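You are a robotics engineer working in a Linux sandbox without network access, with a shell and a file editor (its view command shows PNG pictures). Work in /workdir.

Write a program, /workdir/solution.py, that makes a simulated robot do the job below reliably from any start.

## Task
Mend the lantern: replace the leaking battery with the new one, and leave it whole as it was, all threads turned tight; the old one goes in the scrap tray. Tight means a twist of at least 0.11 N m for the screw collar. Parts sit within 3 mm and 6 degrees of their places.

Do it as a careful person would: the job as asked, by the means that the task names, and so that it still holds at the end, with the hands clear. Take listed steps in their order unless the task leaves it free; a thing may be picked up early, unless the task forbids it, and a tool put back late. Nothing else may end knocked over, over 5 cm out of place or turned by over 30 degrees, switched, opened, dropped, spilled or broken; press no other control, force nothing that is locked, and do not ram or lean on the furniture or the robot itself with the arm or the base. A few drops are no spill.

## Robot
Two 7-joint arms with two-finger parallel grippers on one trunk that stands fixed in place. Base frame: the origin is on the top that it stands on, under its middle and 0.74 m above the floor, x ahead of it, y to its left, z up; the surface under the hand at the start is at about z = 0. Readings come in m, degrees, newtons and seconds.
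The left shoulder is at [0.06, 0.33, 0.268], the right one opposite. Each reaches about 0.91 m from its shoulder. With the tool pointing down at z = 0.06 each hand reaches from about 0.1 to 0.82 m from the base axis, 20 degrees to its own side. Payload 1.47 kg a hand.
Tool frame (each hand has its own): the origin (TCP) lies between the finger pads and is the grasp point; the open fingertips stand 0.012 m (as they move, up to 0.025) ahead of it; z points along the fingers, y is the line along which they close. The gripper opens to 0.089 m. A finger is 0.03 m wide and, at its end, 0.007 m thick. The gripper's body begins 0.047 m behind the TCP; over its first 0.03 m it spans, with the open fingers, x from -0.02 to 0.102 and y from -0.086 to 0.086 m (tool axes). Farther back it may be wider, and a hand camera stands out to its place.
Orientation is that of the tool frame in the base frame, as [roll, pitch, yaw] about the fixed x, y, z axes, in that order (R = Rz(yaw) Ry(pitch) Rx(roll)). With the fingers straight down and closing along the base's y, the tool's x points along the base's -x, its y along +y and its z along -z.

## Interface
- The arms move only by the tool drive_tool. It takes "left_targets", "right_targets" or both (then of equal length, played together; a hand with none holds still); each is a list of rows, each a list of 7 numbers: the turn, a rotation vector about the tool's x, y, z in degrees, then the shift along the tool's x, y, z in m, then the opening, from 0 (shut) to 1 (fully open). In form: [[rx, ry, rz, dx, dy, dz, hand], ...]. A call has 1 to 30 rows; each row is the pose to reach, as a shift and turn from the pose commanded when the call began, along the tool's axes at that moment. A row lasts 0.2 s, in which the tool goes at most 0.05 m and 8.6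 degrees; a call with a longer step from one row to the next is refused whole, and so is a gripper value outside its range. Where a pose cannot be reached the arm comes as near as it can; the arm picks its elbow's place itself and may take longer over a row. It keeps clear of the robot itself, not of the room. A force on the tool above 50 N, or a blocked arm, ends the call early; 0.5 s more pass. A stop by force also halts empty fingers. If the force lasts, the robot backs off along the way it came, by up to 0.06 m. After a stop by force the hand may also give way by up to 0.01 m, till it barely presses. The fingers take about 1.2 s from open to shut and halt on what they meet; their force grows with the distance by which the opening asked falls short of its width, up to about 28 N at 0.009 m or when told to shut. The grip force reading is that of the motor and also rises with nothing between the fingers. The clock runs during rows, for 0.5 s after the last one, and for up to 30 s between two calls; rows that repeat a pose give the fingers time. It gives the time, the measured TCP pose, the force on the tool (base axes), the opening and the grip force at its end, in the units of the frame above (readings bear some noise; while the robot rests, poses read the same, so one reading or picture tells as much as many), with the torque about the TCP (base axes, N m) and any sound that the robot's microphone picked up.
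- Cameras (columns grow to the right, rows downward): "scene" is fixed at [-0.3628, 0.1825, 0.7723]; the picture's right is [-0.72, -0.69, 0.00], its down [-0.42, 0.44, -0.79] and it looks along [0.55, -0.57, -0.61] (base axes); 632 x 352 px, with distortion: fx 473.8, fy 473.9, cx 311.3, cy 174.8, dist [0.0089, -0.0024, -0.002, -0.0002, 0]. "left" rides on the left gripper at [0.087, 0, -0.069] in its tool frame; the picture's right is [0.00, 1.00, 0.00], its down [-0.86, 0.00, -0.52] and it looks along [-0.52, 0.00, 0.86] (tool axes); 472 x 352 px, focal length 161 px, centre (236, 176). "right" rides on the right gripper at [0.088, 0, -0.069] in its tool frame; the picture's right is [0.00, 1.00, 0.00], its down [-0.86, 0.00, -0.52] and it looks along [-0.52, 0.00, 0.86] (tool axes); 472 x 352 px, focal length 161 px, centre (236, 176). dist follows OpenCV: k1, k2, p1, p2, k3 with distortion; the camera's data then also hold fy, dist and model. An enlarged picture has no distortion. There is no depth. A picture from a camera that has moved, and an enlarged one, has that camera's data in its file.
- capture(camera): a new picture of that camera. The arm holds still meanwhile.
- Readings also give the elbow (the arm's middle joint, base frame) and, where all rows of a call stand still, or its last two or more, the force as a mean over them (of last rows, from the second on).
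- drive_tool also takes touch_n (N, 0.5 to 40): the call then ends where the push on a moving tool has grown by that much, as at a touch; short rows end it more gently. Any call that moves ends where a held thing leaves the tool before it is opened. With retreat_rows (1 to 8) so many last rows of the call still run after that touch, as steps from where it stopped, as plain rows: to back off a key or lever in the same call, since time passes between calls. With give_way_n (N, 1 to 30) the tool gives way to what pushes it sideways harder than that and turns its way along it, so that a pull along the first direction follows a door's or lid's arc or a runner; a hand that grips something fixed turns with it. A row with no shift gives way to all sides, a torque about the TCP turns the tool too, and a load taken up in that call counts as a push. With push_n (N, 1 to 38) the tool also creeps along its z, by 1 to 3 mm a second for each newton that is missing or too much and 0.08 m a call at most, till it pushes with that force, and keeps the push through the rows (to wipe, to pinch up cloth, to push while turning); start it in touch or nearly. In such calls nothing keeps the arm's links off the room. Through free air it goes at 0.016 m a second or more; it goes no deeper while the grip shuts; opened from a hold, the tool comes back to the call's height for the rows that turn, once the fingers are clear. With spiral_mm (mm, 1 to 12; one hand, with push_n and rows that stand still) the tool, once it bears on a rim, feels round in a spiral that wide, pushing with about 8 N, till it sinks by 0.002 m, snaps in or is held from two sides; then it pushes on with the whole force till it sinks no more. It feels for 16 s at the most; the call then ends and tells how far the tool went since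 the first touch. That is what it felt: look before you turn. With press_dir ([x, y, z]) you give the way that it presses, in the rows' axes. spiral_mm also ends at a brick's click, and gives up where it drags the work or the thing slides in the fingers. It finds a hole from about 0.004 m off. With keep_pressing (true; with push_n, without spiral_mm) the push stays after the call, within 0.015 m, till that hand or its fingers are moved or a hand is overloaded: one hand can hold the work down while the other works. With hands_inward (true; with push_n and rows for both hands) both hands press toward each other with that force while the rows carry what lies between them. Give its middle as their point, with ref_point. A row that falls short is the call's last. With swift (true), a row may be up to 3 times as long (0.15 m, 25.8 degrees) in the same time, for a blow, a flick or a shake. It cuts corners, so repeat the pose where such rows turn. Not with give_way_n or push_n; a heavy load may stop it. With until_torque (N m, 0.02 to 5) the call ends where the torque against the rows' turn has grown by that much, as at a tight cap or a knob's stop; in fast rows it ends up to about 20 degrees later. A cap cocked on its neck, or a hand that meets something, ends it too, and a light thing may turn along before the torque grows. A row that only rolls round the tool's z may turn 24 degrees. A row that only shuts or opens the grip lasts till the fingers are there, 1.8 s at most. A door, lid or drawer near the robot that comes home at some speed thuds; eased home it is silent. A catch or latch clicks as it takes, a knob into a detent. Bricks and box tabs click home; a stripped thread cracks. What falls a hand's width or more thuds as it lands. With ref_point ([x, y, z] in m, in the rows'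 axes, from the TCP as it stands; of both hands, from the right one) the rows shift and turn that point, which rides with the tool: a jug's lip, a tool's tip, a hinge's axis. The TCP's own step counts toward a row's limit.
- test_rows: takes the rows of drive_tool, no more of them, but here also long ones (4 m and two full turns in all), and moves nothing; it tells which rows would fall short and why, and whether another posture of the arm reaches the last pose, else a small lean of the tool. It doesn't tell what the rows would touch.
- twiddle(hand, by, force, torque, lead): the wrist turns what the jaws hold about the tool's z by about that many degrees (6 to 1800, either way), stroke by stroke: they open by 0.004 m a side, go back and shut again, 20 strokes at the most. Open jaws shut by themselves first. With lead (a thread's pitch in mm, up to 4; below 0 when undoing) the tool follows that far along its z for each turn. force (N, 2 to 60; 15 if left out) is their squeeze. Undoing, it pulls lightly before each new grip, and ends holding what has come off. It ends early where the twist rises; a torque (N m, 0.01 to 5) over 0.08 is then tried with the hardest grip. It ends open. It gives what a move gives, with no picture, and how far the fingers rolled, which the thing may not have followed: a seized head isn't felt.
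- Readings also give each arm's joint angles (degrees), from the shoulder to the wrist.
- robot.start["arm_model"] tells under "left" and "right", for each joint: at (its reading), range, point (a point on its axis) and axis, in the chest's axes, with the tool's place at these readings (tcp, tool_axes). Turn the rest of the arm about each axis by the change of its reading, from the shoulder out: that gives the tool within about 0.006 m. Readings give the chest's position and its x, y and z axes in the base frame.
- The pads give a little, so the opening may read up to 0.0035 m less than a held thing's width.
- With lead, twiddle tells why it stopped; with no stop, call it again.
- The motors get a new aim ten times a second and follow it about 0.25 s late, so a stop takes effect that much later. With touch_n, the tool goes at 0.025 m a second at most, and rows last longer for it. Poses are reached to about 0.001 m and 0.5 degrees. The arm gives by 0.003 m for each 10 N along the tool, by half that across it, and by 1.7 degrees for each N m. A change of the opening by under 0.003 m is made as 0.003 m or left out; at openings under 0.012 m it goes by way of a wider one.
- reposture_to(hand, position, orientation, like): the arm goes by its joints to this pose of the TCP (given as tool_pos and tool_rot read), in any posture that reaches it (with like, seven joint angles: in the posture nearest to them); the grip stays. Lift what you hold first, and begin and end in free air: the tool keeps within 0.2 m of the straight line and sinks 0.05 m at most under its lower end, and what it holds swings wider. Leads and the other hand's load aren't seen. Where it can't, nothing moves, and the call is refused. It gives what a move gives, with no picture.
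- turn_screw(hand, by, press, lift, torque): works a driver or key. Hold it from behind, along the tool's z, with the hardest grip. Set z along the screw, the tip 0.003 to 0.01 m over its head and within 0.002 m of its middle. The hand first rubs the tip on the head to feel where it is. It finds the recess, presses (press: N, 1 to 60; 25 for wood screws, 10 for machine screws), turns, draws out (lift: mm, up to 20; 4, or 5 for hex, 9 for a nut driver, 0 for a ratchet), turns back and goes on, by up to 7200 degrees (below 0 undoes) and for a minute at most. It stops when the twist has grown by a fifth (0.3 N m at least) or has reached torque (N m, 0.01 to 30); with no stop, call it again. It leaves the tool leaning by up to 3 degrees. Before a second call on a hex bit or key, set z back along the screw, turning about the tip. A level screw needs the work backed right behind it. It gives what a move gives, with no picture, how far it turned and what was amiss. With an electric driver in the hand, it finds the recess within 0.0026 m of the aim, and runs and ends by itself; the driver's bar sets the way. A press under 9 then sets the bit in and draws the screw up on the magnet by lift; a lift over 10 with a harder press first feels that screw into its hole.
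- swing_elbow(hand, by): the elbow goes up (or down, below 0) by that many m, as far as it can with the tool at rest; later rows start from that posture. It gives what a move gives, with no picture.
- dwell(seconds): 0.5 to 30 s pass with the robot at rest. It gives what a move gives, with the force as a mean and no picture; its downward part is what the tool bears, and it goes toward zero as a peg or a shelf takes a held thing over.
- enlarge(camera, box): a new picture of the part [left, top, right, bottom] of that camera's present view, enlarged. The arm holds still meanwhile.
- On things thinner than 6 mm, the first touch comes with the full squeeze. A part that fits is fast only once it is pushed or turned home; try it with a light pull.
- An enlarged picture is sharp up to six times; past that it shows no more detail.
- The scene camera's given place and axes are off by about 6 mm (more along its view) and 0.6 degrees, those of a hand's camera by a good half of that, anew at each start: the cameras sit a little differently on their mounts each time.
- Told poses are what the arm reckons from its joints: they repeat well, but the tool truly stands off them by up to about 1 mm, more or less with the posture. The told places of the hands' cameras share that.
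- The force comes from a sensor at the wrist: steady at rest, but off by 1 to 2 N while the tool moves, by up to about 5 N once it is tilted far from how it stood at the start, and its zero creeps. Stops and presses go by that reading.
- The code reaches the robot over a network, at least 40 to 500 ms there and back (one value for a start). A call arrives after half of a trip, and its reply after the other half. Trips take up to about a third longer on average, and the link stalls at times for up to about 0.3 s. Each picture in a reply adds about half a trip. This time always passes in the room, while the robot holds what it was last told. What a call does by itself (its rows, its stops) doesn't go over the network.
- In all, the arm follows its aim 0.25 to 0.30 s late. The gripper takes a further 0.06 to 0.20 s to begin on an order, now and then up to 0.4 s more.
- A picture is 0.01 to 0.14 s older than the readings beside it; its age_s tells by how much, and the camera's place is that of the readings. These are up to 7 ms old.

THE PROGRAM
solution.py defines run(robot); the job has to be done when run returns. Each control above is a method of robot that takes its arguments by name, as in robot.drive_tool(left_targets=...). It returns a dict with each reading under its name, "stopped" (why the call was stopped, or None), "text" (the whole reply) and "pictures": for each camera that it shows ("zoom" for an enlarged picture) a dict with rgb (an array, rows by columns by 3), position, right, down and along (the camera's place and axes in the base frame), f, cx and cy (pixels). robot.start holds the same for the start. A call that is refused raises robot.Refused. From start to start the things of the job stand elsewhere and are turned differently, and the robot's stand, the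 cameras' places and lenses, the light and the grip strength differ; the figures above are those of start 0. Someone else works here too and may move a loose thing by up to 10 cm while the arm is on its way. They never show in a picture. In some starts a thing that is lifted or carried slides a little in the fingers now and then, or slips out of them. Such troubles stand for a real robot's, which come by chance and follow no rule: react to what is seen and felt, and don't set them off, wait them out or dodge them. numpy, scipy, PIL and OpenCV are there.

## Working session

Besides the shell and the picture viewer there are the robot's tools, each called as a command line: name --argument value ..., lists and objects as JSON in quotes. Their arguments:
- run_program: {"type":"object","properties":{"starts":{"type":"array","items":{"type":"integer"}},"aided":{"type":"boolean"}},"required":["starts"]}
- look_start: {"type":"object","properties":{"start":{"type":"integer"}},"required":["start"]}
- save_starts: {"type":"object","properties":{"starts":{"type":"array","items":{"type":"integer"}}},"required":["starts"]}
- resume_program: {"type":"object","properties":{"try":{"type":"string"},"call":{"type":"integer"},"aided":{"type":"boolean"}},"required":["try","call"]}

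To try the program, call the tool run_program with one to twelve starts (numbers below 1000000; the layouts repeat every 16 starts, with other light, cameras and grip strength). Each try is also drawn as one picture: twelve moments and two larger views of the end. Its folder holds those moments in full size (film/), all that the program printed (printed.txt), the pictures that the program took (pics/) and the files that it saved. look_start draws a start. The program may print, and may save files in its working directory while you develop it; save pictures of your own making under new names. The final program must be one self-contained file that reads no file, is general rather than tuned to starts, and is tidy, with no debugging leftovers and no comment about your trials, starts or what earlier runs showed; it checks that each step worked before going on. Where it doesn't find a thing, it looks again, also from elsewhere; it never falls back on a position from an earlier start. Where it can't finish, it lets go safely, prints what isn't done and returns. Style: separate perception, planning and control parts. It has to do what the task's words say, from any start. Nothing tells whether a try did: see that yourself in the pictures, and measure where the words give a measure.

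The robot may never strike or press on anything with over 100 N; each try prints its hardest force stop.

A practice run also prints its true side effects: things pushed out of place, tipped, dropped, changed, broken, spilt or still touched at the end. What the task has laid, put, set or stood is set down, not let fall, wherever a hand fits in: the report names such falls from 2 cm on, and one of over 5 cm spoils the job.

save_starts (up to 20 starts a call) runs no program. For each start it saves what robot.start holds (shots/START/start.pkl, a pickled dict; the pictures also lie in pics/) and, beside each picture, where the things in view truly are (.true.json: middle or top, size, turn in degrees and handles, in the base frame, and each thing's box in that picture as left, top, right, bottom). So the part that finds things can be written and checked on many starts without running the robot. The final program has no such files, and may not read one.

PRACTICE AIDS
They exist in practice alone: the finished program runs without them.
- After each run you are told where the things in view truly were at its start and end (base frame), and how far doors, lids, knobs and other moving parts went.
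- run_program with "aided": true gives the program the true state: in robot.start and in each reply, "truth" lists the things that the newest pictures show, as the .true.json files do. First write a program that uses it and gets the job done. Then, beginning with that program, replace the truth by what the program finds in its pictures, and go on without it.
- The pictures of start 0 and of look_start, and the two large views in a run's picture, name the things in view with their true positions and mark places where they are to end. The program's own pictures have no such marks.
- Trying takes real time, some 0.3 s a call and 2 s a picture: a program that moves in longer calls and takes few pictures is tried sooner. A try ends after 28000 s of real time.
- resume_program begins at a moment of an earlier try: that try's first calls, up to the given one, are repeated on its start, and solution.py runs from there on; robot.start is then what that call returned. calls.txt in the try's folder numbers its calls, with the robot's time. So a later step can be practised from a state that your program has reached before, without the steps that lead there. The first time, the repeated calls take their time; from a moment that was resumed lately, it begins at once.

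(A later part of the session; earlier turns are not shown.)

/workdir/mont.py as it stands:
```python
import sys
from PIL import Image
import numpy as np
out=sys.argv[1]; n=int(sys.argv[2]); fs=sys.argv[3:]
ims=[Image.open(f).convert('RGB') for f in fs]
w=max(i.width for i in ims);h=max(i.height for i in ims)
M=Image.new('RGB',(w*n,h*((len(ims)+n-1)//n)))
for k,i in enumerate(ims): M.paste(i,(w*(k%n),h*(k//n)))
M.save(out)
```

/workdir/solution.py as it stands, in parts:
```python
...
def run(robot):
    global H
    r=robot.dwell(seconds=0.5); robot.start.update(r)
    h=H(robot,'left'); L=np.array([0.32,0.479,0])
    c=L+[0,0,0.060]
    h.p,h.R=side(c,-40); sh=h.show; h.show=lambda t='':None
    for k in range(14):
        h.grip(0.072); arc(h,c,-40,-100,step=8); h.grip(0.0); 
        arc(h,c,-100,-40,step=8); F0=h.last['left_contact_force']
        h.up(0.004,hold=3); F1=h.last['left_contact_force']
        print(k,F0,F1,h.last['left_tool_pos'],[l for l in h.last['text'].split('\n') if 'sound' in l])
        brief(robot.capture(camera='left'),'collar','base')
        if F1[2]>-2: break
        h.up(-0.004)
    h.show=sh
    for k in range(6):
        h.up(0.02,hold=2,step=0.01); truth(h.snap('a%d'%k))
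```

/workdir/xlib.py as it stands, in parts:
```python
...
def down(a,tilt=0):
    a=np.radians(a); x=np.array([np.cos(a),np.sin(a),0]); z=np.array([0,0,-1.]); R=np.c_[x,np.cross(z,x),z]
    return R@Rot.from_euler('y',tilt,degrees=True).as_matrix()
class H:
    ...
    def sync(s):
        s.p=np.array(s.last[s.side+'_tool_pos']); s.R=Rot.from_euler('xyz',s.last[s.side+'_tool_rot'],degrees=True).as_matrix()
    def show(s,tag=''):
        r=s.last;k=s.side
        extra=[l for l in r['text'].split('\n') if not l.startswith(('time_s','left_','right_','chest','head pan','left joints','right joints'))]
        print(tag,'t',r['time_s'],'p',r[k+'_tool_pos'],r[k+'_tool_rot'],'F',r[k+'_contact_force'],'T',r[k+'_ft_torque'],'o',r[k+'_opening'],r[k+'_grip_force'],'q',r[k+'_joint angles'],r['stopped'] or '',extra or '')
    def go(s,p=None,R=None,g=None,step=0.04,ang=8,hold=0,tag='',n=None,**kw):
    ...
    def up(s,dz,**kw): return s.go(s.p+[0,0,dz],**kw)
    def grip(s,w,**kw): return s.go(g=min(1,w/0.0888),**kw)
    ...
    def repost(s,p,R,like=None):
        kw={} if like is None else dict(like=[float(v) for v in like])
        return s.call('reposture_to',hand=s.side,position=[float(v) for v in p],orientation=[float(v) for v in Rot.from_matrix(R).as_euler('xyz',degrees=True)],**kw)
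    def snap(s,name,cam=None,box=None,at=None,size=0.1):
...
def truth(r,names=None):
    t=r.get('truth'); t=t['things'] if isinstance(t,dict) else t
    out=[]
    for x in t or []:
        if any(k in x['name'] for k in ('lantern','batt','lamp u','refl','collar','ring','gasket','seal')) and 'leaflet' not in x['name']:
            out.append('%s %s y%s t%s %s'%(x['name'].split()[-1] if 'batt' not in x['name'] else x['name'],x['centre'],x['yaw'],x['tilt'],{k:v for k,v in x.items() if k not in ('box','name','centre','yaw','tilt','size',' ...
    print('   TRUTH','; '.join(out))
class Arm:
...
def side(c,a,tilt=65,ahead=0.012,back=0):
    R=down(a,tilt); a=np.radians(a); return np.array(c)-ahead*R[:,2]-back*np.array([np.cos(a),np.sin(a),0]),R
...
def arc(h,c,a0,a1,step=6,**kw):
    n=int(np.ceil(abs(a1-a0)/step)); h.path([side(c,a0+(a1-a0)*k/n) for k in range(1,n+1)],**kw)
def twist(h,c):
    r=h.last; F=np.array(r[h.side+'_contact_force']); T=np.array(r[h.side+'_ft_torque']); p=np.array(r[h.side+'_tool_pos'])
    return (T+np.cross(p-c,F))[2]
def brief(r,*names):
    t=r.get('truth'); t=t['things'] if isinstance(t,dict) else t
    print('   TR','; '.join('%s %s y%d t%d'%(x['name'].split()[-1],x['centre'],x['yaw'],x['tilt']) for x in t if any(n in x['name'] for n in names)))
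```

```bash
cd /workdir; cut -c1-330 runs/008_start7/printed.txt; tail -n 2 runs/007_start7/calls.txt; tail -n 2 runs/008_start7/calls.txt
```

```text
0 [-2.2, -0.2, 1.4] [-1.6, 0.8, -6.7] [0.3115, 0.486, 0.0683] []
   TR base [0.321, 0.478, 0.029] y85 t0; collar [0.321, 0.478, 0.065] y-102 t0
1 [-2.4, -0.2, 5.7] [-1.6, 0.1, -6.6] [0.3114, 0.4868, 0.0683] []
   TR base [0.32, 0.478, 0.028] y85 t0; collar [0.321, 0.479, 0.065] y-43 t0
2 [-2.3, -0.8, 5.1] [-1.4, 0.1, -6.8] [0.3114, 0.4861, 0.0682] []
   TR base [0.321, 0.478, 0.028] y85 t0; collar [0.321, 0.478, 0.065] y16 t0
3 [-1.9, 0.1, 4.9] [-2.0, 0.3, -7.0] [0.3113, 0.4861, 0.0686] []
   TR base [0.321, 0.478, 0.028] y85 t0; collar [0.321, 0.478, 0.066] y76 t0
4 [-1.9, -0.2, 1.0] [-1.4, 0.3, 0.6] [0.3115, 0.4862, 0.0696] []
   TR base [0.32, 0.478, 0.026] y85 t0; collar [0.322, 0.478, 0.067] y134 t0
 t 245.9 p [0.3116, 0.4865, 0.0899] [179.8, -65.0, -40.0] F [-1.6, 0.3, 0.3] T [0.01, -0.05, 0.09] o 0.0588 27.4 q [-68.9, 6.4, -2.7, 153.3, 61.4, 74.0, -160.5]  
   TRUTH base [0.32, 0.478, 0.026] y85.0 t0 ; new battery [0.241, 0.348, 0.031] y6.0 t0 ; collar [0.321, 0.478, 0.087] y134.0 t0 ; hood [0.321, 0.478, 0.134] y85.0 t0 
 t 247.9 p [0.3115, 0.4866, 0.1095] [179.8, -65.0, -40.0] F [-1.9, 0.3, 0.5] T [0.02, -0.05, 0.13] o 0.0588 27.0 q [-68.9, 2.1, -3.1, 153.9, 60.1, 75.8, -157.2]  
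   TRUTH base [0.32, 0.478, 0.026] y85.0 t0 ; new battery [0.241, 0.348, 0.031] y6.0 t0 ; collar [0.322, 0.478, 0.107] y134.0 t0 ; hood [0.321, 0.478, 0.134] y85.0 t0 
 t 250.0 p [0.3111, 0.487, 0.1302] [179.8, -65.0, -40.0] F [-1.7, 0.3, 0.3] T [0.06, 0.02, 0.11] o 0.0588 27.0 q [-69.0, -2.3, -3.6, 154.4, 58.7, 77.8, -153.7]  
   TRUTH base [0.32, 0.478, 0.026] y85.0 t0 ; new battery [0.241, 0.348, 0.031] y6.0 t0 ; collar [0.321, 0.478, 0.128] y134.0 t0 ; hood [0.321, 0.478, 0.151] y85.0 t0 
 t 251.9 p [0.3112, 0.4866, 0.1497] [179.8, -65.0, -40.0] F [-2.0, 0.2, -0.3] T [0.01, -0.06, 0.15] o 0.0588 27.1 q [-69.0, -6.2, -4.0, 154.6, 57.5, 79.8, -150.4]  
   TRUTH base [0.32, 0.478, 0.026] y85.0 t0 ; new battery [0.241, 0.348, 0.031] y6.0 t0 ; collar [0.321, 0.478, 0.147] y134.0 t0 ; hood [0.321, 0.478, 0.17] y85.0 t0 
 t 253.8 p [0.3114, 0.4867, 0.1697] [179.8, -65.0, -40.0] F [-1.5, 0.4, -0.2] T [0.01, -0.02, 0.08] o 0.0588 27.4 q [-69.0, -10.0, -4.4, 154.5, 56.5, 81.8, -147.1]  
   TRUTH base [0.32, 0.478, 0.026] y85.0 t0 ; new battery [0.241, 0.348, 0.031] y6.0 t0 ; ring [0.321, 0.478, 0.059] y85.0 t0 ; collar [0.321, 0.478, 0.167] y134.0 t0 ; hood [0.321, 0.478, 0.19] y85.0 t0 
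 t 255.6 p [0.3115, 0.4866, 0.1899] [179.8, -65.0, -40.0] F [-1.9, 0.1, -0.1] T [0.04, -0.03, 0.15] o 0.0588 27.1 q [-69.0, -13.5, -4.8, 154.1, 55.6, 84.0, -143.8]  
   TRUTH base [0.32, 0.478, 0.026] y85.0 t0 ; new battery [0.241, 0.348, 0.031] y6.0 t0 ; ring [0.321, 0.478, 0.059] y85.0 t0 ; collar [0.321, 0.478, 0.187] y134.0 t0 ; hood [0.321, 0.478, 0.211] y85.0 t0 
133 226.1 s dwell
134 226.3 s capture
159 255.6 s drive_tool
160 255.8 s capture
```

```bash
cd /workdir; cat >> xlib.py <<'E'
def stroke(h,c,a0,a1,lead=0.002,**kw):
    "open, swing from a1 back to a0, shut, turn to a1"
    n=int(np.ceil(abs(a1-a0)/8.4)); rows=[]
    def add(p,R,g): rows.append([float(v) for v in (*Rot.from_matrix(h.R.T@R).as_rotvec(degrees=True),*(h.R.T@(p-h.p)),g)])
    add(h.p,h.R,0.78)
    for k in range(1,n+1): add(*side(c,a1+(a0-a1)*k/n),0.78)
    add(*side(c,a0),0.78); add(*side(c,a0),0)
    for k in range(1,n+1): add(*side(c+[0,0,lead*(a1-a0)/360*k/n],a0+(a1-a0)*k/n),0)
    h.last=h.r.drive_tool(**{h.side+'_targets':rows},**kw); h.g=0
    if h.last['stopped']: h.sync()
    else: h.p,h.R=side(c+[0,0,lead*(a1-a0)/360],a1)
    h.show('stroke')
def find(r,name):
    t=r.get('truth'); t=t['things'] if isinstance(t,dict) else t
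    return [np.array(x.get('centre',x.get('top'))) for x in t if name in x['name']][0]
E
cat > exp.py <<'E'
def run(robot):
    r=robot.dwell(seconds=0.5); robot.start.update(r)
    h=H(robot,'left'); L=np.array([0.3205,0.4783,0]); A=Arm(robot.start,'left')
    c=L+[0,0,0.063]; Z=np.array([0,0,1.])
    h.p,h.R=side(c-0.003*Z,-40)
    for k in range(4): stroke(h,c,-125,-40)
    h.up(0.004,hold=3); h.up(-0.004); h.grip(0.089)
    h.go(*side(c,-40,back=0.07)); h.up(0.15)
    h.repost(L+0.25*Z,down(30),[-24.5, -35.2, -4.5, 144.5, -2.6, 70.5, 2.6])
    h.go(L+0.142*Z,down(30),hold=2); h.grip(0); truth(h.snap('a0'))
    h.up(0.01,hold=3); h.up(0.02,hold=3,step=0.01); h.up(0.07,hold=3,step=0.02); truth(h.snap('a1'))
    P1=np.array([0.33,0.60,0]); P2=np.array([0.34,0.37,0])
    h.go(P1+0.242*Z); h.go(P1+0.10*Z); truth(h.snap('a2')); h.go(P1+0.07*Z,touch_n=2.5); zt=h.p[2]; h.grip(0.089); h.up(0.03); truth(h.snap('a3')); h.go(P1+0.22*Z)
    h.go(L+[0.03,0.017,0.14],down(30,-25)); h.snap('b0',at=L+0.075*Z,size=0.1)
    h.go(L+[0.0,0.0,0.118],down(30)); h.snap('b1'); h.grip(0); truth(h.snap('b2'))
    h.up(0.005,hold=3); h.up(0.05,hold=3,step=0.01); truth(h.snap('b3'))
    h.go(P2+0.173*Z); h.go(P2+0.075*Z); h.go(P2+0.06*Z,touch_n=2.5); zl=h.p[2]; h.grip(0.05); h.go(P2+0.15*Z); truth(h.snap('b4'))
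    h.go(L+[0.0,0.0,0.12]); h.snap('c0',at=L+0.05*Z,size=0.1)
    h.go(L+[0.0,0.0,0.079],hold=2); h.grip(0); truth(h.snap('c1'))
    h.up(0.005,hold=3); h.up(0.07,hold=3,step=0.01); truth(h.snap('c2'))
    T=np.array([0.19,0.465,0]); h.go(T+0.154*Z,down(45)); h.go(T+0.085*Z); h.go(T+0.06*Z,touch_n=3); h.grip(0.06); h.go(T+0.16*Z); truth(h.snap('c3'))
    h.go(L+[0.0,0.0,0.12],down(30)); h.snap('d0',at=L+0.04*Z,size=0.1)
    B=np.array([0.241,0.348,0]); h.go(B+0.15*Z,down(6)); h.go(B+0.075*Z,down(6),hold=2); h.grip(0); truth(h.snap('d1')); h.go(B+0.15*Z)
    h.go(L+0.15*Z,down(30)); h.go(L+0.132*Z,hold=2); truth(h.snap('d2')); h.go(L+0.115*Z,touch_n=3); truth(h.snap('d3'))
    p0=h.p.copy()
    for d in ([1,0,0],[-1,0,0],[0,1,0],[0,-1,0]):
        for m in (0.0007,0.0014):
            h.go(p0+m*np.array(d),hold=3,tag=str(d)+str(m))
    h.go(p0); h.go(L+0.06*Z,touch_n=4); h.grip(0.06); h.go(L+0.15*Z); truth(h.snap('d4'))
    h.go(P2+0.15*Z); h.go(P2+(zl+0.0005)*Z,hold=2); h.grip(0); h.go(P2+0.15*Z); h.go(L+0.15*Z,hold=2); truth(h.snap('e0'))
    h.go(L+0.11*Z,touch_n=3); h.grip(0.06); h.go(L+0.16*Z); truth(h.snap('e1'))
    h.go(P1+0.16*Z,g=1); h.go(P1+(zt+0.001)*Z,hold=2); h.grip(0); h.go(P1+0.23*Z); h.go(L+0.23*Z,hold=2); truth(h.snap('f0'))
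    h.go(L+0.13*Z,touch_n=3); truth(h.snap('f1')); h.grip(0.089); h.go(L+0.25*Z); truth(h.snap('f2'))
    h.go(P1+0.25*Z)
    h.repost(*side(L+[0,0,0.25],-70,back=0.05),[-67.3, 4.8, -3.4, 121.2, 37.6, 108.6, -147.4])
    h.go(*side(c,-125,back=0.07)); h.snap('g0'); h.go(*side(c,-125),step=0.02)
    for k in range(12):
        stroke(h,c-Z*k*0.00047,-40,-125); print(twist(h,c))
        brief(robot.capture(camera='left'),'collar','base')
E
cat xlib.py exp.py > solution.py
```

```text
(no output)
```

resume_program --try "runs/007_start7" --call 113 --aided true

```text
start 7: the program ran to its end; ended at 451 s after 130 calls; force stops 0; side effects: lantern base is still touched; lantern collar is still touched; picture: runs/009_start7/film.png
truly, at the start (base frame, m): lantern base middle [0.32, 0.479, 0.026], turned 81.0 degrees; screw collar middle [0.32, 0.479, 0.057], turned 81.0 degrees; lantern hood middle [0.32, 0.479, 0.134], turned 81.0 degrees; clothes peg middle [0.315, 0.05, 0.008], turned 160.0 degrees; clothes peg middle [0.215, 0.06, 0.008], turned -158.0 degrees; torch box middle [0.305, 0.72, 0.019], turned 178.0 degrees; teal t-shirt middle [0.173, -0.18, 0.022], its own corners (two of the hem, then the upper outer ends) [[0.223, -0.157, 0.003], [0.169, -0.186, 0.002], [0.141, -0.118, 0.001], [0.217, -0.295, 0.002]], the middle of its top edge [0.128, -0.215, 0.002], 22% lying open
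truly, at the end (base frame, m): lantern base middle [0.321, 0.48, 0.026], turned 46.0 degrees; lamp unit middle [0.321, 0.48, 0.082], turned 42.0 degrees; seal ring middle [0.321, 0.48, 0.059], turned 39.0 degrees; screw collar middle [0.321, 0.48, 0.058], turned -125.0 degrees; lantern hood middle [0.32, 0.48, 0.134], turned 45.0 degrees; leaking battery middle [0.19, 0.466, 0.035], turned 100.0 degrees; scrap tray middle [0.167, 0.462, 0.015], turned -171.0 degrees; torch box middle [0.305, 0.72, 0.019], turned 178.0 degrees; cell box middle [0.17, 0.72, 0.012], turned -175.0 degrees; clothes peg middle [0.315, 0.05, 0.008], turned 160.0 degrees; candle box middle [0.3, 0.81, 0.015], turned -178.0 degrees; clothes peg middle [0.215, 0.06, 0.008], turned -158.0 degrees; night lamp box middle [0.16, 0.81, 0.02], turned 176.0 degrees; peg tub middle [0.085, 0.16, 0.02], turned 94.0 degrees; teal t-shirt middle [0.173, -0.18, 0.022], its own corners (two of the hem, then the upper outer ends) [[0.223, -0.157, 0.003], [0.169, -0.186, 0.002], [0.141, -0.118, 0.001], [0.217, -0.295, 0.002]], the middle of its top edge [0.128, -0.215, 0.002], 22% lying open; adaptor box middle [0.055, 0.84, 0.02], turned 94.0 degrees
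truly, parts that move: brown carton left bottom flap turns from 90 (shut) to 0 (open) degrees: 0 at the start, 0 to 0 on the way, 0 at the end
.2, 99.7, -167.9]  
0.33450000000000013
   TR base [0.318, 0.479, 0.026] y80 t0; collar [0.318, 0.479, 0.062] y-81 t0
stroke t 391.8 p [0.3251, 0.4892, 0.0662] [179.8, -64.8, -124.8] F [-3.8, 2.4, 1.0] T [0.19, -0.35, 0.27] o 0.0588 27.2 q [-49.6, 38.0, 9.2, 105.9, 9.1, 99.6, -167.7]  
0.3224600000000001
   TR base [0.319, 0.481, 0.026] y76 t0; collar [0.319, 0.481, 0.062] y-166 t0
stroke t 399.1 p [0.3247, 0.4876, 0.0657] [179.8, -64.8, -124.9] F [-5.8, 0.1, 1.8] T [0.35, -0.47, 0.26] o 0.0579 27.3 q [-49.7, 37.9, 9.5, 106.2, 9.0, 99.4, -167.6]  
0.31435999999999986
   TR base [0.318, 0.479, 0.026] y78 t0; collar [0.318, 0.479, 0.061] y109 t0
stroke t 406.1 p [0.3245, 0.4881, 0.0652] [179.2, -64.8, -124.2] F [-6.3, 1.0, 1.6] T [0.19, -0.37, 0.27] o 0.0585 26.8 q [-49.9, 38.1, 9.6, 106.1, 8.9, 99.5, -167.3]  
0.33573999999999987
   TR base [0.318, 0.479, 0.026] y77 t0; collar [0.318, 0.479, 0.061] y25 t0
stroke t 413.3 p [0.324, 0.4885, 0.0649] [179.3, -64.9, -124.4] F [-7.5, 1.8, 2.4] T [0.18, -0.39, 0.25] o 0.0588 26.8 q [-51.4, 38.3, 11.3, 106.0, 8.1, 99.4, -166.7]  
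0.3327999999999999
   TR base [0.318, 0.48, 0.026] y74 t0; collar [0.318, 0.48, 0.06] y-60 t0
stroke t 421.1 p [0.3241, 0.4882, 0.0644] [179.8, -64.7, -124.8] F [-6.3, 1.6, 0.8] T [0.14, -0.37, 0.25] o 0.0588 27.6 q [-51.6, 38.2, 11.4, 106.3, 8.2, 99.1, -166.8]  
0.31813000000000013
   TR base [0.318, 0.48, 0.026] y73 t0; collar [0.318, 0.48, 0.06] y-145 t0
stroke t 428.3 p [0.3243, 0.4878, 0.0642] [179.5, -64.8, -124.5] F [-5.8, 1.4, 1.9] T [0.15, -0.34, 0.24] o 0.0585 26.9 q [-51.5, 38.3, 11.4, 106.2, 8.2, 99.1, -166.7]  
0.30042
   TR base [0.318, 0.478, 0.026] y74 t0; collar [0.318, 0.478, 0.059] y130 t0
stroke t 435.5 p [0.3251, 0.4887, 0.0635] [179.5, -64.8, -124.5] F [-4.6, 2.1, 1.0] T [0.15, -0.3, 0.25] o 0.0579 27.2 q [-51.5, 38.6, 11.4, 105.9, 8.2, 99.2, -166.6]  
0.3075000000000001
   TR base [0.319, 0.48, 0.026] y70 t0; collar [0.319, 0.48, 0.059] y46 t0
stroke t 442.7 p [0.3239, 0.4884, 0.0635] [179.7, -64.8, -124.9] F [-6.8, 1.8, 2.5] T [0.15, -0.36, 0.24] o 0.0588 27.0 q [-53.0, 38.7, 13.1, 106.1, 7.4, 99.0, -166.1]  
0.31479999999999997
   TR base [0.318, 0.48, 0.026] y70 t0; collar [0.318, 0.48, 0.058] y-40 t0
stroke t 450.4 p [0.3262, 0.4883, 0.0627] [-179.9, -65.1, -125.0] F [-1.0, 2.3, 1.6] T [0.16, -0.31, 0.41] o 0.0588 27.2 q [-52.9, 39.2, 13.0, 105.6, 7.8, 99.2, -166.1]  
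0.43310999999999994
   TR base [0.321, 0.48, 0.026] y46 t0; collar [0.321, 0.48, 0.058] y-125 t0
```

```bash
cd /workdir; sed -e 's/ q \[[^]]*\]//' -e 's/new battery \[0.241, 0.348, 0.031\] y6.0 t0 ;//' -e 's/\[-\?1[78][0-9]\.[0-9], -\?0\.[0-9], [0-9.]*\]//' -e 's/ T \[[^]]*\]//' runs/009_start7/printed.txt | cut -c1-420
```

```text
stroke t 198.8 p [0.3114, 0.4863, 0.0692] [179.8, -65.1, -39.9] F [1.4, -0.4, 2.1] o 0.0585 27.2  
stroke t 205.9 p [0.3109, 0.4868, 0.0693] [-179.7, -65.1, -39.9] F [-1.0, 1.9, 0.8] o 0.0588 27.1  
stroke t 212.8 p [0.3116, 0.4869, 0.0696] [-180.0, -64.9, -39.9] F [0.0, -0.3, 4.3] o 0.0588 27.7  
stroke t 220.4 p [0.3117, 0.4867, 0.0692] [179.6, -65.2, -39.8] F [0.8, -0.5, 0.5] o 0.0585 27.1  
 t 221.9 p [0.3115, 0.487, 0.0732] [179.5, -65.0, -39.4] F [-1.4, 0.4, 0.8] o 0.0585 26.7  
 t 222.8 p [0.3115, 0.4868, 0.0693] [179.5, -65.1, -39.5] F [-1.5, 0.4, 2.2] o 0.0585 27.3  
 t 224.3 p [0.3115, 0.4868, 0.0693] [179.5, -65.1, -39.5] F [-1.4, 0.4, 1.3] o 0.0885 0.1  
 t 226.2 p [0.2589, 0.5315, 0.0688] [179.8, -64.9, -39.9] F [-1.9, 0.3, 1.1] o 0.0885 0.1  
 t 228.5 p [0.2584, 0.5324, 0.2191] [179.8, -64.9, -39.8] F [-1.6, 0.4, 0.9] o 0.0885 0.1  
reposture_to t 232.3 p [0.3207, 0.4784, 0.2495]  F [-0.1, -0.5, 0.0] o 0.0885 0.1  
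 t 234.0 p [0.3199, 0.4787, 0.1422]  F [-0.6, -0.2, 0.2] o 0.0885 0.1  
 t 236.5 p [0.3199, 0.4788, 0.1425]  F [-0.4, -0.2, 0.0] o 0.0588 27.9  
   TRUTH base [0.32, 0.479, 0.026] y85.0 t0 ;  unit [0.32, 0.479, 0.082] y85.0 t0 ; reflector [0.32, 0.479, 0.081] y85.0 t0 ; globe [0.32, 0.479, 0.094] y85.0 t0 ; collar [0.32, 0.48, 0.063] y177.0 t0 ; hood [0.32, 0.479, 0.134] y85.0 t0 
 t 238.4 p [0.32, 0.4786, 0.1524]  F [-0.2, -0.2, -0.8] o 0.0588 27.4  
 t 240.1 p [0.3193, 0.4786, 0.1721]  F [-0.2, -0.1, -0.7] o 0.0588 27.6  
 t 242.2 p [0.3203, 0.4788, 0.2425]  F [0.0, -0.1, -0.9] o 0.0588 28.0  
   TRUTH base [0.32, 0.479, 0.026] y85.0 t0 ;  unit [0.32, 0.479, 0.082] y85.0 t0 ; ring [0.32, 0.479, 0.059] y85.0 t0 ; reflector [0.32, 0.479, 0.081] y85.0 t0 ; globe [0.321, 0.479, 0.194] y85.0 t0 ; collar [0.32, 0.479, 0.157] y177.0 t0 ; hood [0.321, 0.479, 0.234] y85.0 t0 
 t 244.8 p [0.33, 0.599, 0.2429]  F [-0.4, -0.3, -0.7] o 0.0588 27.9  
 t 246.4 p [0.3295, 0.5991, 0.1003]  F [-0.2, -0.1, -0.6] o 0.0588 28.1  
   TRUTH base [0.32, 0.479, 0.026] y85.0 t0 ; unit [0.32, 0.479, 0.082] y85.0 t0 ; ring [0.32, 0.479, 0.059] y85.0 t0 ; reflector [0.32, 0.479, 0.081] y85.0 t0 ; globe [0.33, 0.599, 0.052] y85.0 t0 ; collar [0.329, 0.599, 0.015] y177.0 t0 ; hood [0.33, 0.599, 0.092] y85.0 t0 
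 t 248.6 p [0.3293, 0.5993, 0.0796]  F [-0.6, -0.4, 1.0] o 0.0588 27.6 stopped in row 1 (left hand): the force on the tool changed by as much as was asked; the commanded pose now lies on the row's line, as far along as the tool got ["stopped in row 1 (left hand): the force on the tool changed by as much as was asked; the commanded pose now lies on the row's line, as far along as the tool got"]
 t 250.1 p [0.3294, 0.5993, 0.0795]  F [-0.1, -0.4, 0.3] o 0.0888 0.0  
 t 251.0 p [0.3292, 0.5992, 0.1097]  F [-0.5, 0.2, 0.5] o 0.0888 0.1  
   TRUTH base [0.32, 0.479, 0.026] y85.0 t0 ; unit [0.32, 0.479, 0.082] y85.0 t0 ; ring [0.32, 0.479, 0.059] y85.0 t0 ; reflector [0.32, 0.479, 0.081] y85.0 t0 ; globe [0.329, 0.599, 0.031] y85.0 t0 ; collar [0.33, 0.6, 0.014] y177.0 t0 ; hood [0.329, 0.599, 0.071] y85.0 t0 
 t 253.5 p [0.3312, 0.6006, 0.2188]  F [0.2, -0.4, 0.3] o 0.0888 0.2  
 t 255.9 p [0.3498, 0.4969, 0.1392] [-179.8, 25.0, 30.0] F [-0.6, -0.6, 0.7] o 0.0888 0.0  
 t 258.7 p [0.3206, 0.4794, 0.1173]  F [-0.1, 0.0, 0.1] o 0.0888 0.0  
 t 261.2 p [0.3203, 0.4793, 0.1177]  F [0.1, -0.3, 0.4] o 0.0159 28.3  
   TRUTH base [0.32, 0.479, 0.026] y85.0 t0 ;  unit [0.32, 0.479, 0.082] y85.0 t0 ; ring [0.32, 0.479, 0.059] y85.0 t0 ; reflector [0.32, 0.479, 0.081] y85.0 t0 ; globe [0.329, 0.599, 0.031] y85.0 t0 ; collar [0.33, 0.6, 0.014] y177.0 t0 ; hood [0.329, 0.599, 0.071] y85.0 t0 
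 t 263.1 p [0.3203, 0.4793, 0.1225]  F [0.0, -0.3, 0.1] o 0.0159 27.4  
 t 265.6 p [0.3211, 0.4784, 0.1725]  F [-0.7, -0.5, -0.1] o 0.0159 27.3  
   TRUTH base [0.32, 0.479, 0.026] y85.0 t0 ;  unit [0.32, 0.478, 0.137] y85.0 t0 ; ring [0.32, 0.478, 0.115] y85.0 t0 ; reflector [0.32, 0.478, 0.136] y85.0 t0 ; globe [0.329, 0.599, 0.031] y85.0 t0 ; collar [0.33, 0.6, 0.014] y177.0 t0 ; hood [0.329, 0.599, 0.071] y85.0 t0 ; leaking battery [0.32, 0.479, 0.039] y85.0 t0 
 t 267.3 p [0.34, 0.3703, 0.1723]  F [-0.4, 0.2, -0.4] o 0.0159 27.7  
 t 268.6 p [0.3398, 0.3706, 0.074]  F [-0.2, 0.0, 0.3] o 0.0159 28.0  
 t 270.0 p [0.3397, 0.3703, 0.0652]  F [-0.9, -0.3, 1.4] o 0.0159 27.8 stopped in row 1 (left hand): the force on the tool changed by as much as was asked; the commanded pose now lies on the row's line, as far along as the tool got ["stopped in row 1 (left hand): the force on the tool changed by as much as was asked; the commanded pose now lies on the row's line, as far along as the tool got"]
 t 271.5 p [0.34, 0.3712, 0.0648]  F [-0.3, -0.2, 0.4] o 0.0495 0.0  
 t 272.9 p [0.3398, 0.3709, 0.1494]  F [-0.1, -0.2, 0.5] o 0.0495 0.0  
   TRUTH base [0.32, 0.479, 0.026] y85.0 t0 ;  unit [0.339, 0.37, 0.03] y85.0 t0 ; ring [0.339, 0.37, 0.007] y85.0 t0 ; reflector [0.338, 0.37, 0.029] y85.0 t0 ; globe [0.329, 0.599, 0.031] y85.0 t0 ; collar [0.33, 0.6, 0.014] y177.0 t0 ; hood [0.329, 0.599, 0.071] y85.0 t0 ; leaking battery [0.32, 0.479, 0.039] y85.0 t0 
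 t 274.5 p [0.3198, 0.4796, 0.119]  F [-0.1, -0.3, 0.5] o 0.0495 0.1  
 t 276.4 p [0.3207, 0.4785, 0.0785]  F [-0.1, -0.1, 0.4] o 0.0495 0.1  
 t 277.9 p [0.3205, 0.4788, 0.0786]  F [-0.2, 0.3, 0.5] o 0.0327 28.2  
   TRUTH base [0.32, 0.479, 0.026] y85.0 t0 ; unit [0.339, 0.37, 0.03] y85.0 t0 ; ring [0.339, 0.37, 0.007] y85.0 t0 ; reflector [0.338, 0.37, 0.029] y85.0 t0 ; globe [0.329, 0.599, 0.031] y85.0 t0 ; collar [0.33, 0.6, 0.014] y177.0 t0 ; hood [0.329, 0.599, 0.071] y85.0 t0 ; leaking battery [0.32, 0.479, 0.039] y85.0 t0 
 t 279.8 p [0.3203, 0.4787, 0.0835]  F [-0.3, -0.2, -0.5] o 0.0327 28.1  
 t 282.5 p [0.3211, 0.4789, 0.1536]  F [-0.1, -0.2, -0.5] o 0.0327 28.1  
   TRUTH base [0.32, 0.479, 0.026] y85.0 t0 ;  unit [0.339, 0.37, 0.03] y85.0 t0 ; ring [0.339, 0.37, 0.007] y85.0 t0 ; reflector [0.338, 0.37, 0.029] y85.0 t0 ; globe [0.329, 0.599, 0.031] y85.0 t0 ; collar [0.33, 0.6, 0.014] y177.0 t0 ; hood [0.329, 0.599, 0.071] y85.0 t0 ; leaking battery [0.321, 0.479, 0.114] y85.0 t0 
 t 284.4 p [0.1908, 0.4651, 0.1534]  F [-0.3, -0.2, -0.9] o 0.0327 27.9  
 t 285.6 p [0.1898, 0.4654, 0.0849]  F [-0.4, 0.1, -0.6] o 0.0327 27.1  
 t 287.1 p [0.1905, 0.4663, 0.0745]  F [-0.4, -0.5, 0.6] o 0.0327 27.6 stopped in row 1 (left hand): the force on the tool changed by as much as was asked; the commanded pose now lies on the row's line, as far along as the tool got ["stopped in row 1 (left hand): the force on the tool changed by as much as was asked; the commanded pose now lies on the row's line, as far along as the tool got"]
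 t 288.6 p [0.1899, 0.4655, 0.0745]  F [-0.4, 0.3, 0.3] o 0.06 0.0  
 t 289.9 p [0.1898, 0.464, 0.1598]  F [-0.6, 0.0, 0.2] o 0.06 0.0  
   TRUTH base [0.32, 0.479, 0.026] y85.0 t0 ;  unit [0.339, 0.37, 0.03] y85.0 t0 ; ring [0.339, 0.37, 0.007] y85.0 t0 ; reflector [0.338, 0.37, 0.029] y85.0 t0 ; leaking battery [0.19, 0.466, 0.035] y100.0 t0 
 t 292.0 p [0.3199, 0.4779, 0.12]  F [-0.4, 0.1, 0.3] o 0.06 0.0  
 t 293.9 p [0.2402, 0.3476, 0.1497]  F [-0.2, 0.1, 0.3] o 0.06 0.1  
 t 295.5 p [0.2408, 0.3476, 0.0746]  F [-0.1, 0.1, 0.3] o 0.06 0.0  
 t 297.1 p [0.2408, 0.3476, 0.0746]  F [-0.1, 0.1, 0.6] o 0.0327 28.1  
   TRUTH base [0.32, 0.479, 0.026] y85.0 t0 ;  unit [0.339, 0.37, 0.03] y85.0 t0 ; ring [0.339, 0.37, 0.007] y85.0 t0 ; reflector [0.338, 0.37, 0.029] y85.0 t0 ; leaking battery [0.19, 0.466, 0.035] y100.0 t0 
 t 298.5 p [0.2404, 0.3473, 0.1497]  F [-0.6, 0.1, -0.7] o 0.0327 28.0  
 t 300.9 p [0.3202, 0.4759, 0.1502]  F [-0.3, -0.2, -1.0] o 0.0327 28.0  
 t 302.9 p [0.3207, 0.4766, 0.132]  F [-0.1, 0.1, -0.7] o 0.0327 27.9  
   TRUTH base [0.32, 0.479, 0.026] y85.0 t0 ; new battery [0.321, 0.477, 0.088] y30.0 t0 ; unit [0.339, 0.37, 0.03] y85.0 t0 ; ring [0.339, 0.37, 0.007] y85.0 t0 ; reflector [0.338, 0.37, 0.029] y85.0 t0 ; globe [0.329, 0.599, 0.031] y85.0 t0 ; collar [0.33, 0.6, 0.014] y177.0 t0 ; hood [0.329, 0.599, 0.071] y85.0 t0 
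 t 304.7 p [0.3202, 0.4777, 0.124]  F [0.0, 0.3, -0.8] o 0.0327 28.1 stopped in row 1 (left hand): the force on the tool changed by as much as was asked; the commanded pose now lies on the row's line, as far along as the tool got ["stopped in row 1 (left hand): the force on the tool changed by as much as was asked; the commanded pose now lies on the row's line, as far along as the tool got"]
   TRUTH base [0.32, 0.479, 0.026] y85.0 t0 ; new battery [0.321, 0.478, 0.08] y30.0 t0 ; unit [0.339, 0.37, 0.03] y85.0 t0 ; ring [0.339, 0.37, 0.007] y85.0 t0 ; reflector [0.338, 0.37, 0.029] y85.0 t0 ; globe [0.329, 0.599, 0.031] y85.0 t0 ; collar [0.33, 0.6, 0.014] y177.0 t0 ; hood [0.329, 0.599, 0.071] y85.0 t0 
[1, 0, 0]0.0007 t 306.6 p [0.3208, 0.4776, 0.1238]  F [-1.8, 1.7, 0.8] o 0.0327 27.9  
[1, 0, 0]0.0014 t 308.1 p [0.321, 0.4775, 0.1238]  F [-2.5, 2.0, 0.9] o 0.0327 28.3  
[-1, 0, 0]0.0007 t 309.6 p [0.3195, 0.4774, 0.1241]  F [-0.1, 1.4, 0.5] o 0.0327 28.0  
[-1, 0, 0]0.0014 t 311.1 p [0.3194, 0.4774, 0.1241]  F [0.1, 1.5, 0.4] o 0.0327 27.9  
[0, 1, 0]0.0007 t 312.6 p [0.32, 0.4783, 0.1237]  F [-0.2, 0.1, -1.1] o 0.0327 27.8  
[0, 1, 0]0.0014 t 314.1 p [0.32, 0.4783, 0.1237]  F [-0.4, 0.1, -1.3] o 0.0327 28.4  
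[0, -1, 0]0.0007 t 315.6 p [0.3204, 0.4771, 0.1243]  F [-0.2, 1.4, -0.4] o 0.0327 28.3  
[0, -1, 0]0.0014 t 317.2 p [0.3204, 0.4766, 0.1245]  F [-1.4, 3.0, 0.9] o 0.0327 27.8  
 t 318.1 p [0.3203, 0.477, 0.1244]  F [-0.7, 1.0, 0.4] o 0.0327 28.2  
 t 319.2 p [0.3201, 0.4775, 0.1239]  F [-0.5, 0.4, -0.9] o 0.0327 27.7 stopped in row 1 (left hand): the force on the tool changed by as much as was asked; the commanded pose now lies on the row's line, as far along as the tool got ["stopped in row 1 (left hand): the force on the tool changed by as much as was asked; the commanded pose now lies on the row's line, as far along as the tool got"]
 t 320.7 p [0.3203, 0.4776, 0.1239]  F [-0.4, 0.4, 0.3] o 0.06 0.1  
 t 321.6 p [0.3204, 0.4779, 0.1499]  F [0.0, 0.3, -0.2] o 0.06 0.1  
   TRUTH base [0.32, 0.479, 0.026] y85.0 t0 ; new battery [0.319, 0.479, 0.039] y33.0 t0 ; unit [0.339, 0.37, 0.03] y85.0 t0 ; ring [0.339, 0.37, 0.007] y85.0 t0 ; reflector [0.338, 0.37, 0.029] y85.0 t0 ; globe [0.329, 0.599, 0.031] y85.0 t0 ; collar [0.33, 0.6, 0.014] y177.0 t0 ; hood [0.329, 0.599, 0.071] y85.0 t0 ; leaking battery [0.19, 0.466, 0.035] y100.0 t0 
 t 323.3 p [0.3407, 0.3695, 0.15]  F [-0.3, 0.0, 0.2] o 0.06 0.0  
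 t 325.0 p [0.3403, 0.3707, 0.0657]  F [-0.4, -0.2, 0.2] o 0.06 0.1  
 t 326.8 p [0.3403, 0.3707, 0.0657]  F [-0.5, -0.1, 0.1] o 0.0159 28.3  
 t 328.1 p [0.3411, 0.3701, 0.1501]  F [-0.3, 0.1, 0.0] o 0.0159 27.5  
 t 329.8 p [0.3201, 0.4779, 0.1496]  F [-0.1, 0.4, -0.3] o 0.0159 28.4  
   TRUTH base [0.32, 0.479, 0.026] y85.0 t0 ; new battery [0.319, 0.479, 0.039] y33.0 t0 ; unit [0.319, 0.478, 0.113] y85.0 t0 ; ring [0.319, 0.478, 0.091] y85.0 t0 ; reflector [0.319, 0.477, 0.112] y85.0 t0 ; globe [0.329, 0.599, 0.031] y85.0 t0 ; collar [0.33, 0.6, 0.014] y177.0 t0 ; hood [0.329, 0.599, 0.071] y85.0 t0 ; leaking battery [0.19, 0.466, 0.035] y100.0 t0 
 t 332.5 p [0.3211, 0.4785, 0.1177]  F [-0.7, 0.0, 1.0] o 0.0159 27.8 stopped in row 1 (left hand): the force on the tool changed by as much as was asked; the commanded pose now lies on the row's line, as far along as the tool got ["stopped in row 1 (left hand): the force on the tool changed by as much as was asked; the commanded pose now lies on the row's line, as far along as the tool got"]
 t 334.2 p [0.321, 0.4784, 0.1175]  F [-0.4, 0.3, -0.2] o 0.06 0.1  
 t 335.4 p [0.3197, 0.4772, 0.1607]  F [-0.5, 0.5, 0.2] o 0.06 0.1  
   TRUTH base [0.32, 0.479, 0.026] y85.0 t0 ; unit [0.32, 0.478, 0.082] y84.0 t0 ; ring [0.32, 0.478, 0.059] y84.0 t0 ; reflector [0.32, 0.478, 0.081] y84.0 t0 ; globe [0.329, 0.599, 0.031] y85.0 t0 ; collar [0.33, 0.6, 0.014] y177.0 t0 ; hood [0.329, 0.599, 0.071] y85.0 t0 ; leaking battery [0.19, 0.466, 0.035] y100.0 t0 
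 t 337.4 p [0.3291, 0.5995, 0.1607]  F [-0.4, -0.1, 0.1] o 0.0888 0.2  
 t 338.9 p [0.3289, 0.5995, 0.081]  F [-0.1, 0.1, 0.2] o 0.0888 0.1  
 t 341.1 p [0.3289, 0.5994, 0.0812]  F [-0.3, 0.0, 0.4] o 0.0588 27.5  
 t 342.6 p [0.3294, 0.5989, 0.2301]  F [-0.3, 0.1, -0.6] o 0.0588 27.0  
 t 344.6 p [0.3195, 0.4777, 0.2299]  F [-0.3, 0.6, -0.7] o 0.0588 26.8  
   TRUTH base [0.32, 0.479, 0.026] y85.0 t0 ; unit [0.32, 0.478, 0.082] y84.0 t0 ; ring [0.32, 0.478, 0.059] y84.0 t0 ; reflector [0.32, 0.478, 0.081] y84.0 t0 ; globe [0.32, 0.478, 0.18] y85.0 t0 ; collar [0.32, 0.478, 0.143] y177.0 t0 ; hood [0.32, 0.478, 0.22] y85.0 t0 ; leaking battery [0.19, 0.466, 0.035] y100.0 t0 
 t 349.5 p [0.3196, 0.4782, 0.1444]  F [-1.3, 0.9, 1.0] o 0.0588 26.9 stopped in row 3 (left hand): the force on the tool changed by as much as was asked; the commanded pose now lies on the row's line, as far along as the tool got ["stopped in row 3 (left hand): the force on the tool changed by as much as was asked; the commanded pose now lies on the row's line, as far along as the tool got"]
   TRUTH base [0.32, 0.479, 0.026] y85.0 t0 ; unit [0.32, 0.479, 0.082] y80.0 t0 ; ring [0.32, 0.479, 0.059] y78.0 t0 ; reflector [0.32, 0.479, 0.081] y82.0 t0 ; globe [0.32, 0.478, 0.094] y85.0 t0 ; collar [0.32, 0.479, 0.063] y174.0 t0 ; hood [0.32, 0.478, 0.134] y85.0 t0 ; leaking battery [0.19, 0.466, 0.035] y100.0 t0 
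 t 351.4 p [0.3204, 0.4774, 0.1443]  F [-0.8, 0.4, 0.4] o 0.0888 0.1  
 t 352.6 p [0.3211, 0.4776, 0.2501]  F [-0.2, -0.2, -0.1] o 0.0888 0.0  
   TRUTH base [0.32, 0.479, 0.026] y85.0 t0 ; unit [0.32, 0.479, 0.082] y80.0 t0 ; ring [0.32, 0.479, 0.059] y78.0 t0 ; globe [0.32, 0.479, 0.094] y84.0 t0 ; collar [0.32, 0.479, 0.063] y174.0 t0 ; hood [0.32, 0.479, 0.134] y84.0 t0 ; leaking battery [0.19, 0.466, 0.035] y100.0 t0 
 t 354.5 p [0.3299, 0.5998, 0.2497]  F [-0.2, -0.1, 0.6] o 0.0888 0.1  
reposture_to t 358.6 p [0.2999, 0.5356, 0.2552] [-179.8, -65.1, -70.1] F [-2.0, 0.0, 1.2] o 0.0888 0.0  
 t 361.5 p [0.3657, 0.5448, 0.0684] [180.0, -65.2, -124.9] F [-2.8, -0.1, 0.7] o 0.0888 0.2  
 t 363.4 p [0.3251, 0.4878, 0.0682] [180.0, -65.3, -124.9] F [-3.3, -0.6, 0.7] o 0.0888 0.1  
stroke t 370.4 p [0.3248, 0.4882, 0.0676] [179.7, -64.8, -124.7] F [-5.1, 1.0, 0.7] o 0.0579 27.2  
0.2647900000000001
   TR base [0.318, 0.478, 0.026] y84 t0; collar [0.318, 0.478, 0.063] y89 t0
stroke t 377.4 p [0.3253, 0.4887, 0.0672] [179.3, -64.9, -124.5] F [-3.9, 1.5, 0.7] o 0.0585 27.1  
0.28776
   TR base [0.319, 0.48, 0.026] y81 t0; collar [0.319, 0.48, 0.063] y4 t0
stroke t 384.6 p [0.3243, 0.4887, 0.0667] [-179.9, -64.8, -125.0] F [-5.8, 1.1, 1.5] o 0.0588 27.6  
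0.33450000000000013
   TR base [0.318, 0.479, 0.026] y80 t0; collar [0.318, 0.479, 0.062] y-81 t0
stroke t 391.8 p [0.3251, 0.4892, 0.0662] [179.8, -64.8, -124.8] F [-3.8, 2.4, 1.0] o 0.0588 27.2  
0.3224600000000001
   TR base [0.319, 0.481, 0.026] y76 t0; collar [0.319, 0.481, 0.062] y-166 t0
stroke t 399.1 p [0.3247, 0.4876, 0.0657] [179.8, -64.8, -124.9] F [-5.8, 0.1, 1.8] o 0.0579 27.3  
0.31435999999999986
   TR base [0.318, 0.479, 0.026] y78 t0; collar [0.318, 0.479, 0.061] y109 t0
stroke t 406.1 p [0.3245, 0.4881, 0.0652] [179.2, -64.8, -124.2] F [-6.3, 1.0, 1.6] o 0.0585 26.8  
0.33573999999999987
   TR base [0.318, 0.479, 0.026] y77 t0; collar [0.318, 0.479, 0.061] y25 t0
stroke t 413.3 p [0.324, 0.4885, 0.0649] [179.3, -64.9, -124.4] F [-7.5, 1.8, 2.4] o 0.0588 26.8  
0.3327999999999999
   TR base [0.318, 0.48, 0.026] y74 t0; collar [0.318, 0.48, 0.06] y-60 t0
stroke t 421.1 p [0.3241, 0.4882, 0.0644] [179.8, -64.7, -124.8] F [-6.3, 1.6, 0.8] o 0.0588 27.6  
0.31813000000000013
   TR base [0.318, 0.48, 0.026] y73 t0; collar [0.318, 0.48, 0.06] y-145 t0
stroke t 428.3 p [0.3243, 0.4878, 0.0642] [179.5, -64.8, -124.5] F [-5.8, 1.4, 1.9] o 0.0585 26.9  
0.30042
   TR base [0.318, 0.478, 0.026] y74 t0; collar [0.318, 0.478, 0.059] y130 t0
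stroke t 435.5 p [0.3251, 0.4887, 0.0635] [179.5, -64.8, -124.5] F [-4.6, 2.1, 1.0] o 0.0579 27.2  
0.3075000000000001
   TR base [0.319, 0.48, 0.026] y70 t0; collar [0.319, 0.48, 0.059] y46 t0
stroke t 442.7 p [0.3239, 0.4884, 0.0635] [179.7, -64.8, -124.9] F [-6.8, 1.8, 2.5] o 0.0588 27.0  
0.31479999999999997
   TR base [0.318, 0.48, 0.026] y70 t0; collar [0.318, 0.48, 0.058] y-40 t0
stroke t 450.4 p [0.3262, 0.4883, 0.0627] [-179.9, -65.1, -125.0] F [-1.0, 2.3, 1.6] o 0.0588 27.2  
0.43310999999999994
   TR base [0.321, 0.48, 0.026] y46 t0; collar [0.321, 0.48, 0.058] y-125 t0
```

```bash
cd /workdir; D=runs/009_start7; python3 mont.py pics/m.png 3 $D/{a1,a3,b0,b3,c0,c2,d0,d2,e0}.png
```

```text
(no output)
```

View /workdir/pics/m.png

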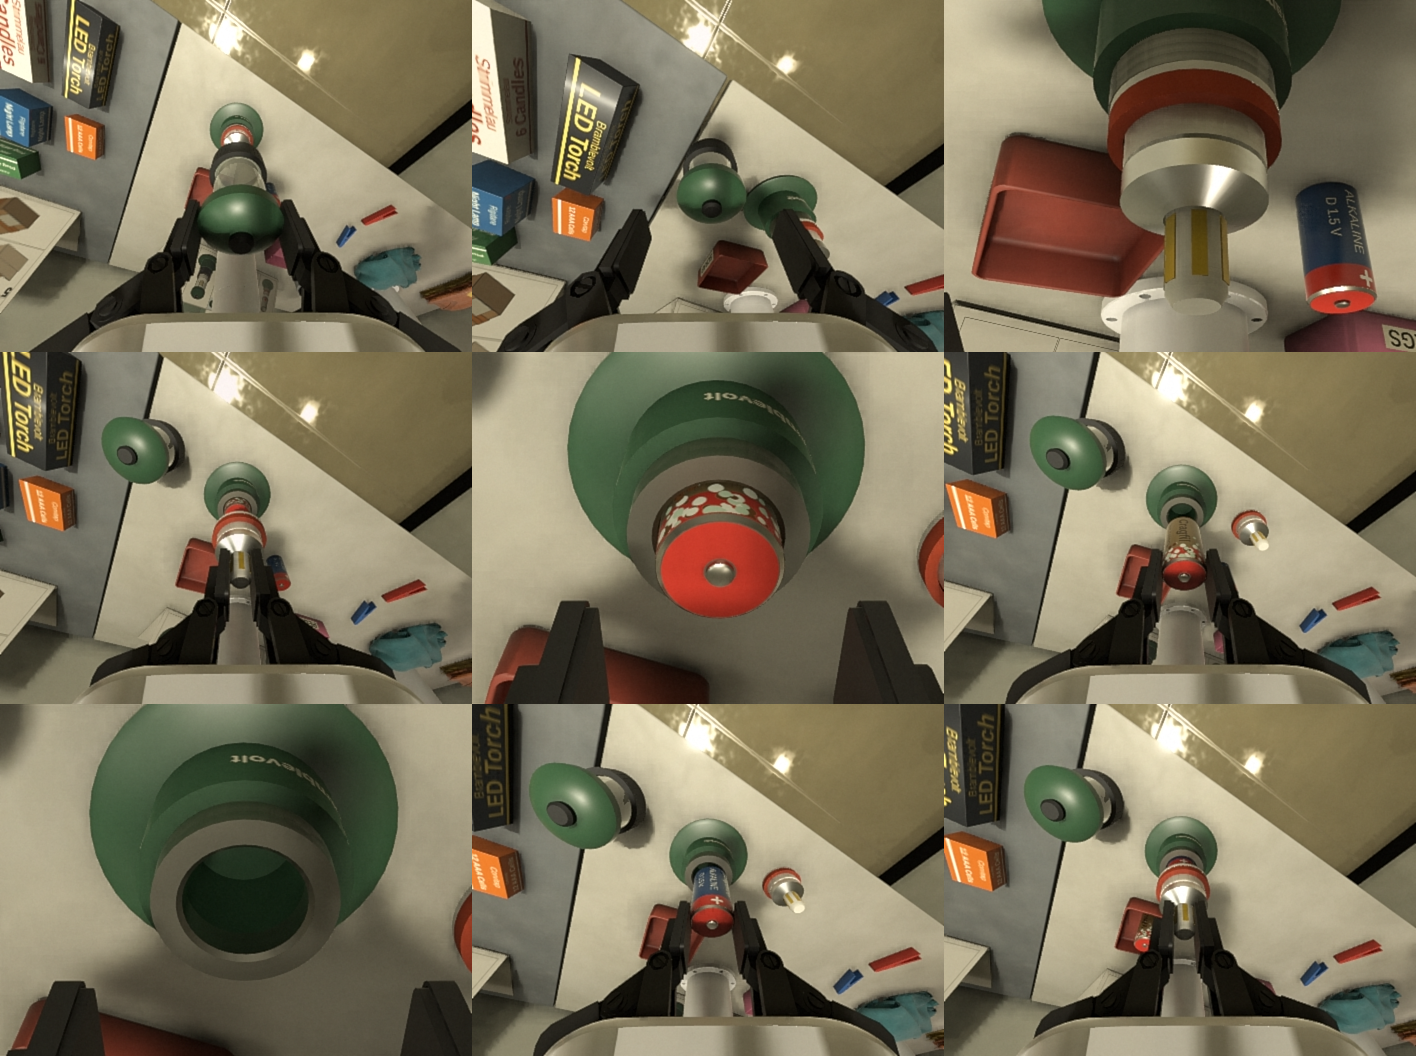

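```bash
cd /workdir; cat > exp.py <<'E'
def run(robot):
    h=H(robot,'left'); L=np.array([0.32,0.479,0]); Z=np.array([0,0,1.]); h.show=lambda t='':None
    c=L+[0,0,0.060]
    h.up(0.03)
    p,R=side(L+[0,0,0.25],-70,back=0.05)
    h.repost(p,R,[-67.3, 4.8, -3.4, 121.2, 37.6, 108.6, -147.4]); h.p,h.R=p,R
    def meas(tag,n=4,tr=False):
        W=[]
        for k in range(n):
            h.last=robot.dwell(seconds=0.5); W.append([twist(h,c),*h.last['left_contact_force']])
        W=np.array(W); print(tag,'tw %.3f sd %.3f'%(W[:,0].mean(),W[:,0].std()),W[:,1:].mean(0).round(1),h.last['left_tool_rot'][2])
        if tr: brief(robot.capture(camera='left'),'collar','base')
    def arc2(cc,a0,a1):
        arc(h,cc,a0,a1,step=2)
        for l in h.last['text'].split('\n'):
            if 'sound' in l or 'micro' in l or 'crack' in l: print(l)
    a=-85
    h.go(*side(c,a,back=0.07)); h.go(*side(c,a),step=0.02,hold=2); meas('open')
    h.grip(0); meas('shut',tr=True)
    c2=c-0.002*Z; h.go(*side(c2,a)); meas('push')
    for d in (1,1,2,4,8,12):
        arc2(c2+Z*(a+d+85)/360*0.002,a,a+d); a+=d; meas('ccw %d'%a,tr=d in(2,12))
    for d in (2,6,8,6,6,6,6,6,6):
        arc2(c2+Z*(a-d+85)/360*0.002,a,a-d); a-=d; meas('cw %d'%a,tr=a<-84)
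    h.grip(0.07); meas('open')
    arc(h,c,a,-85); meas('open -85');arc(h,c,-85,-57); meas('open -57')
E
cat xlib.py exp.py > solution.py
```

```text
(no output)
```

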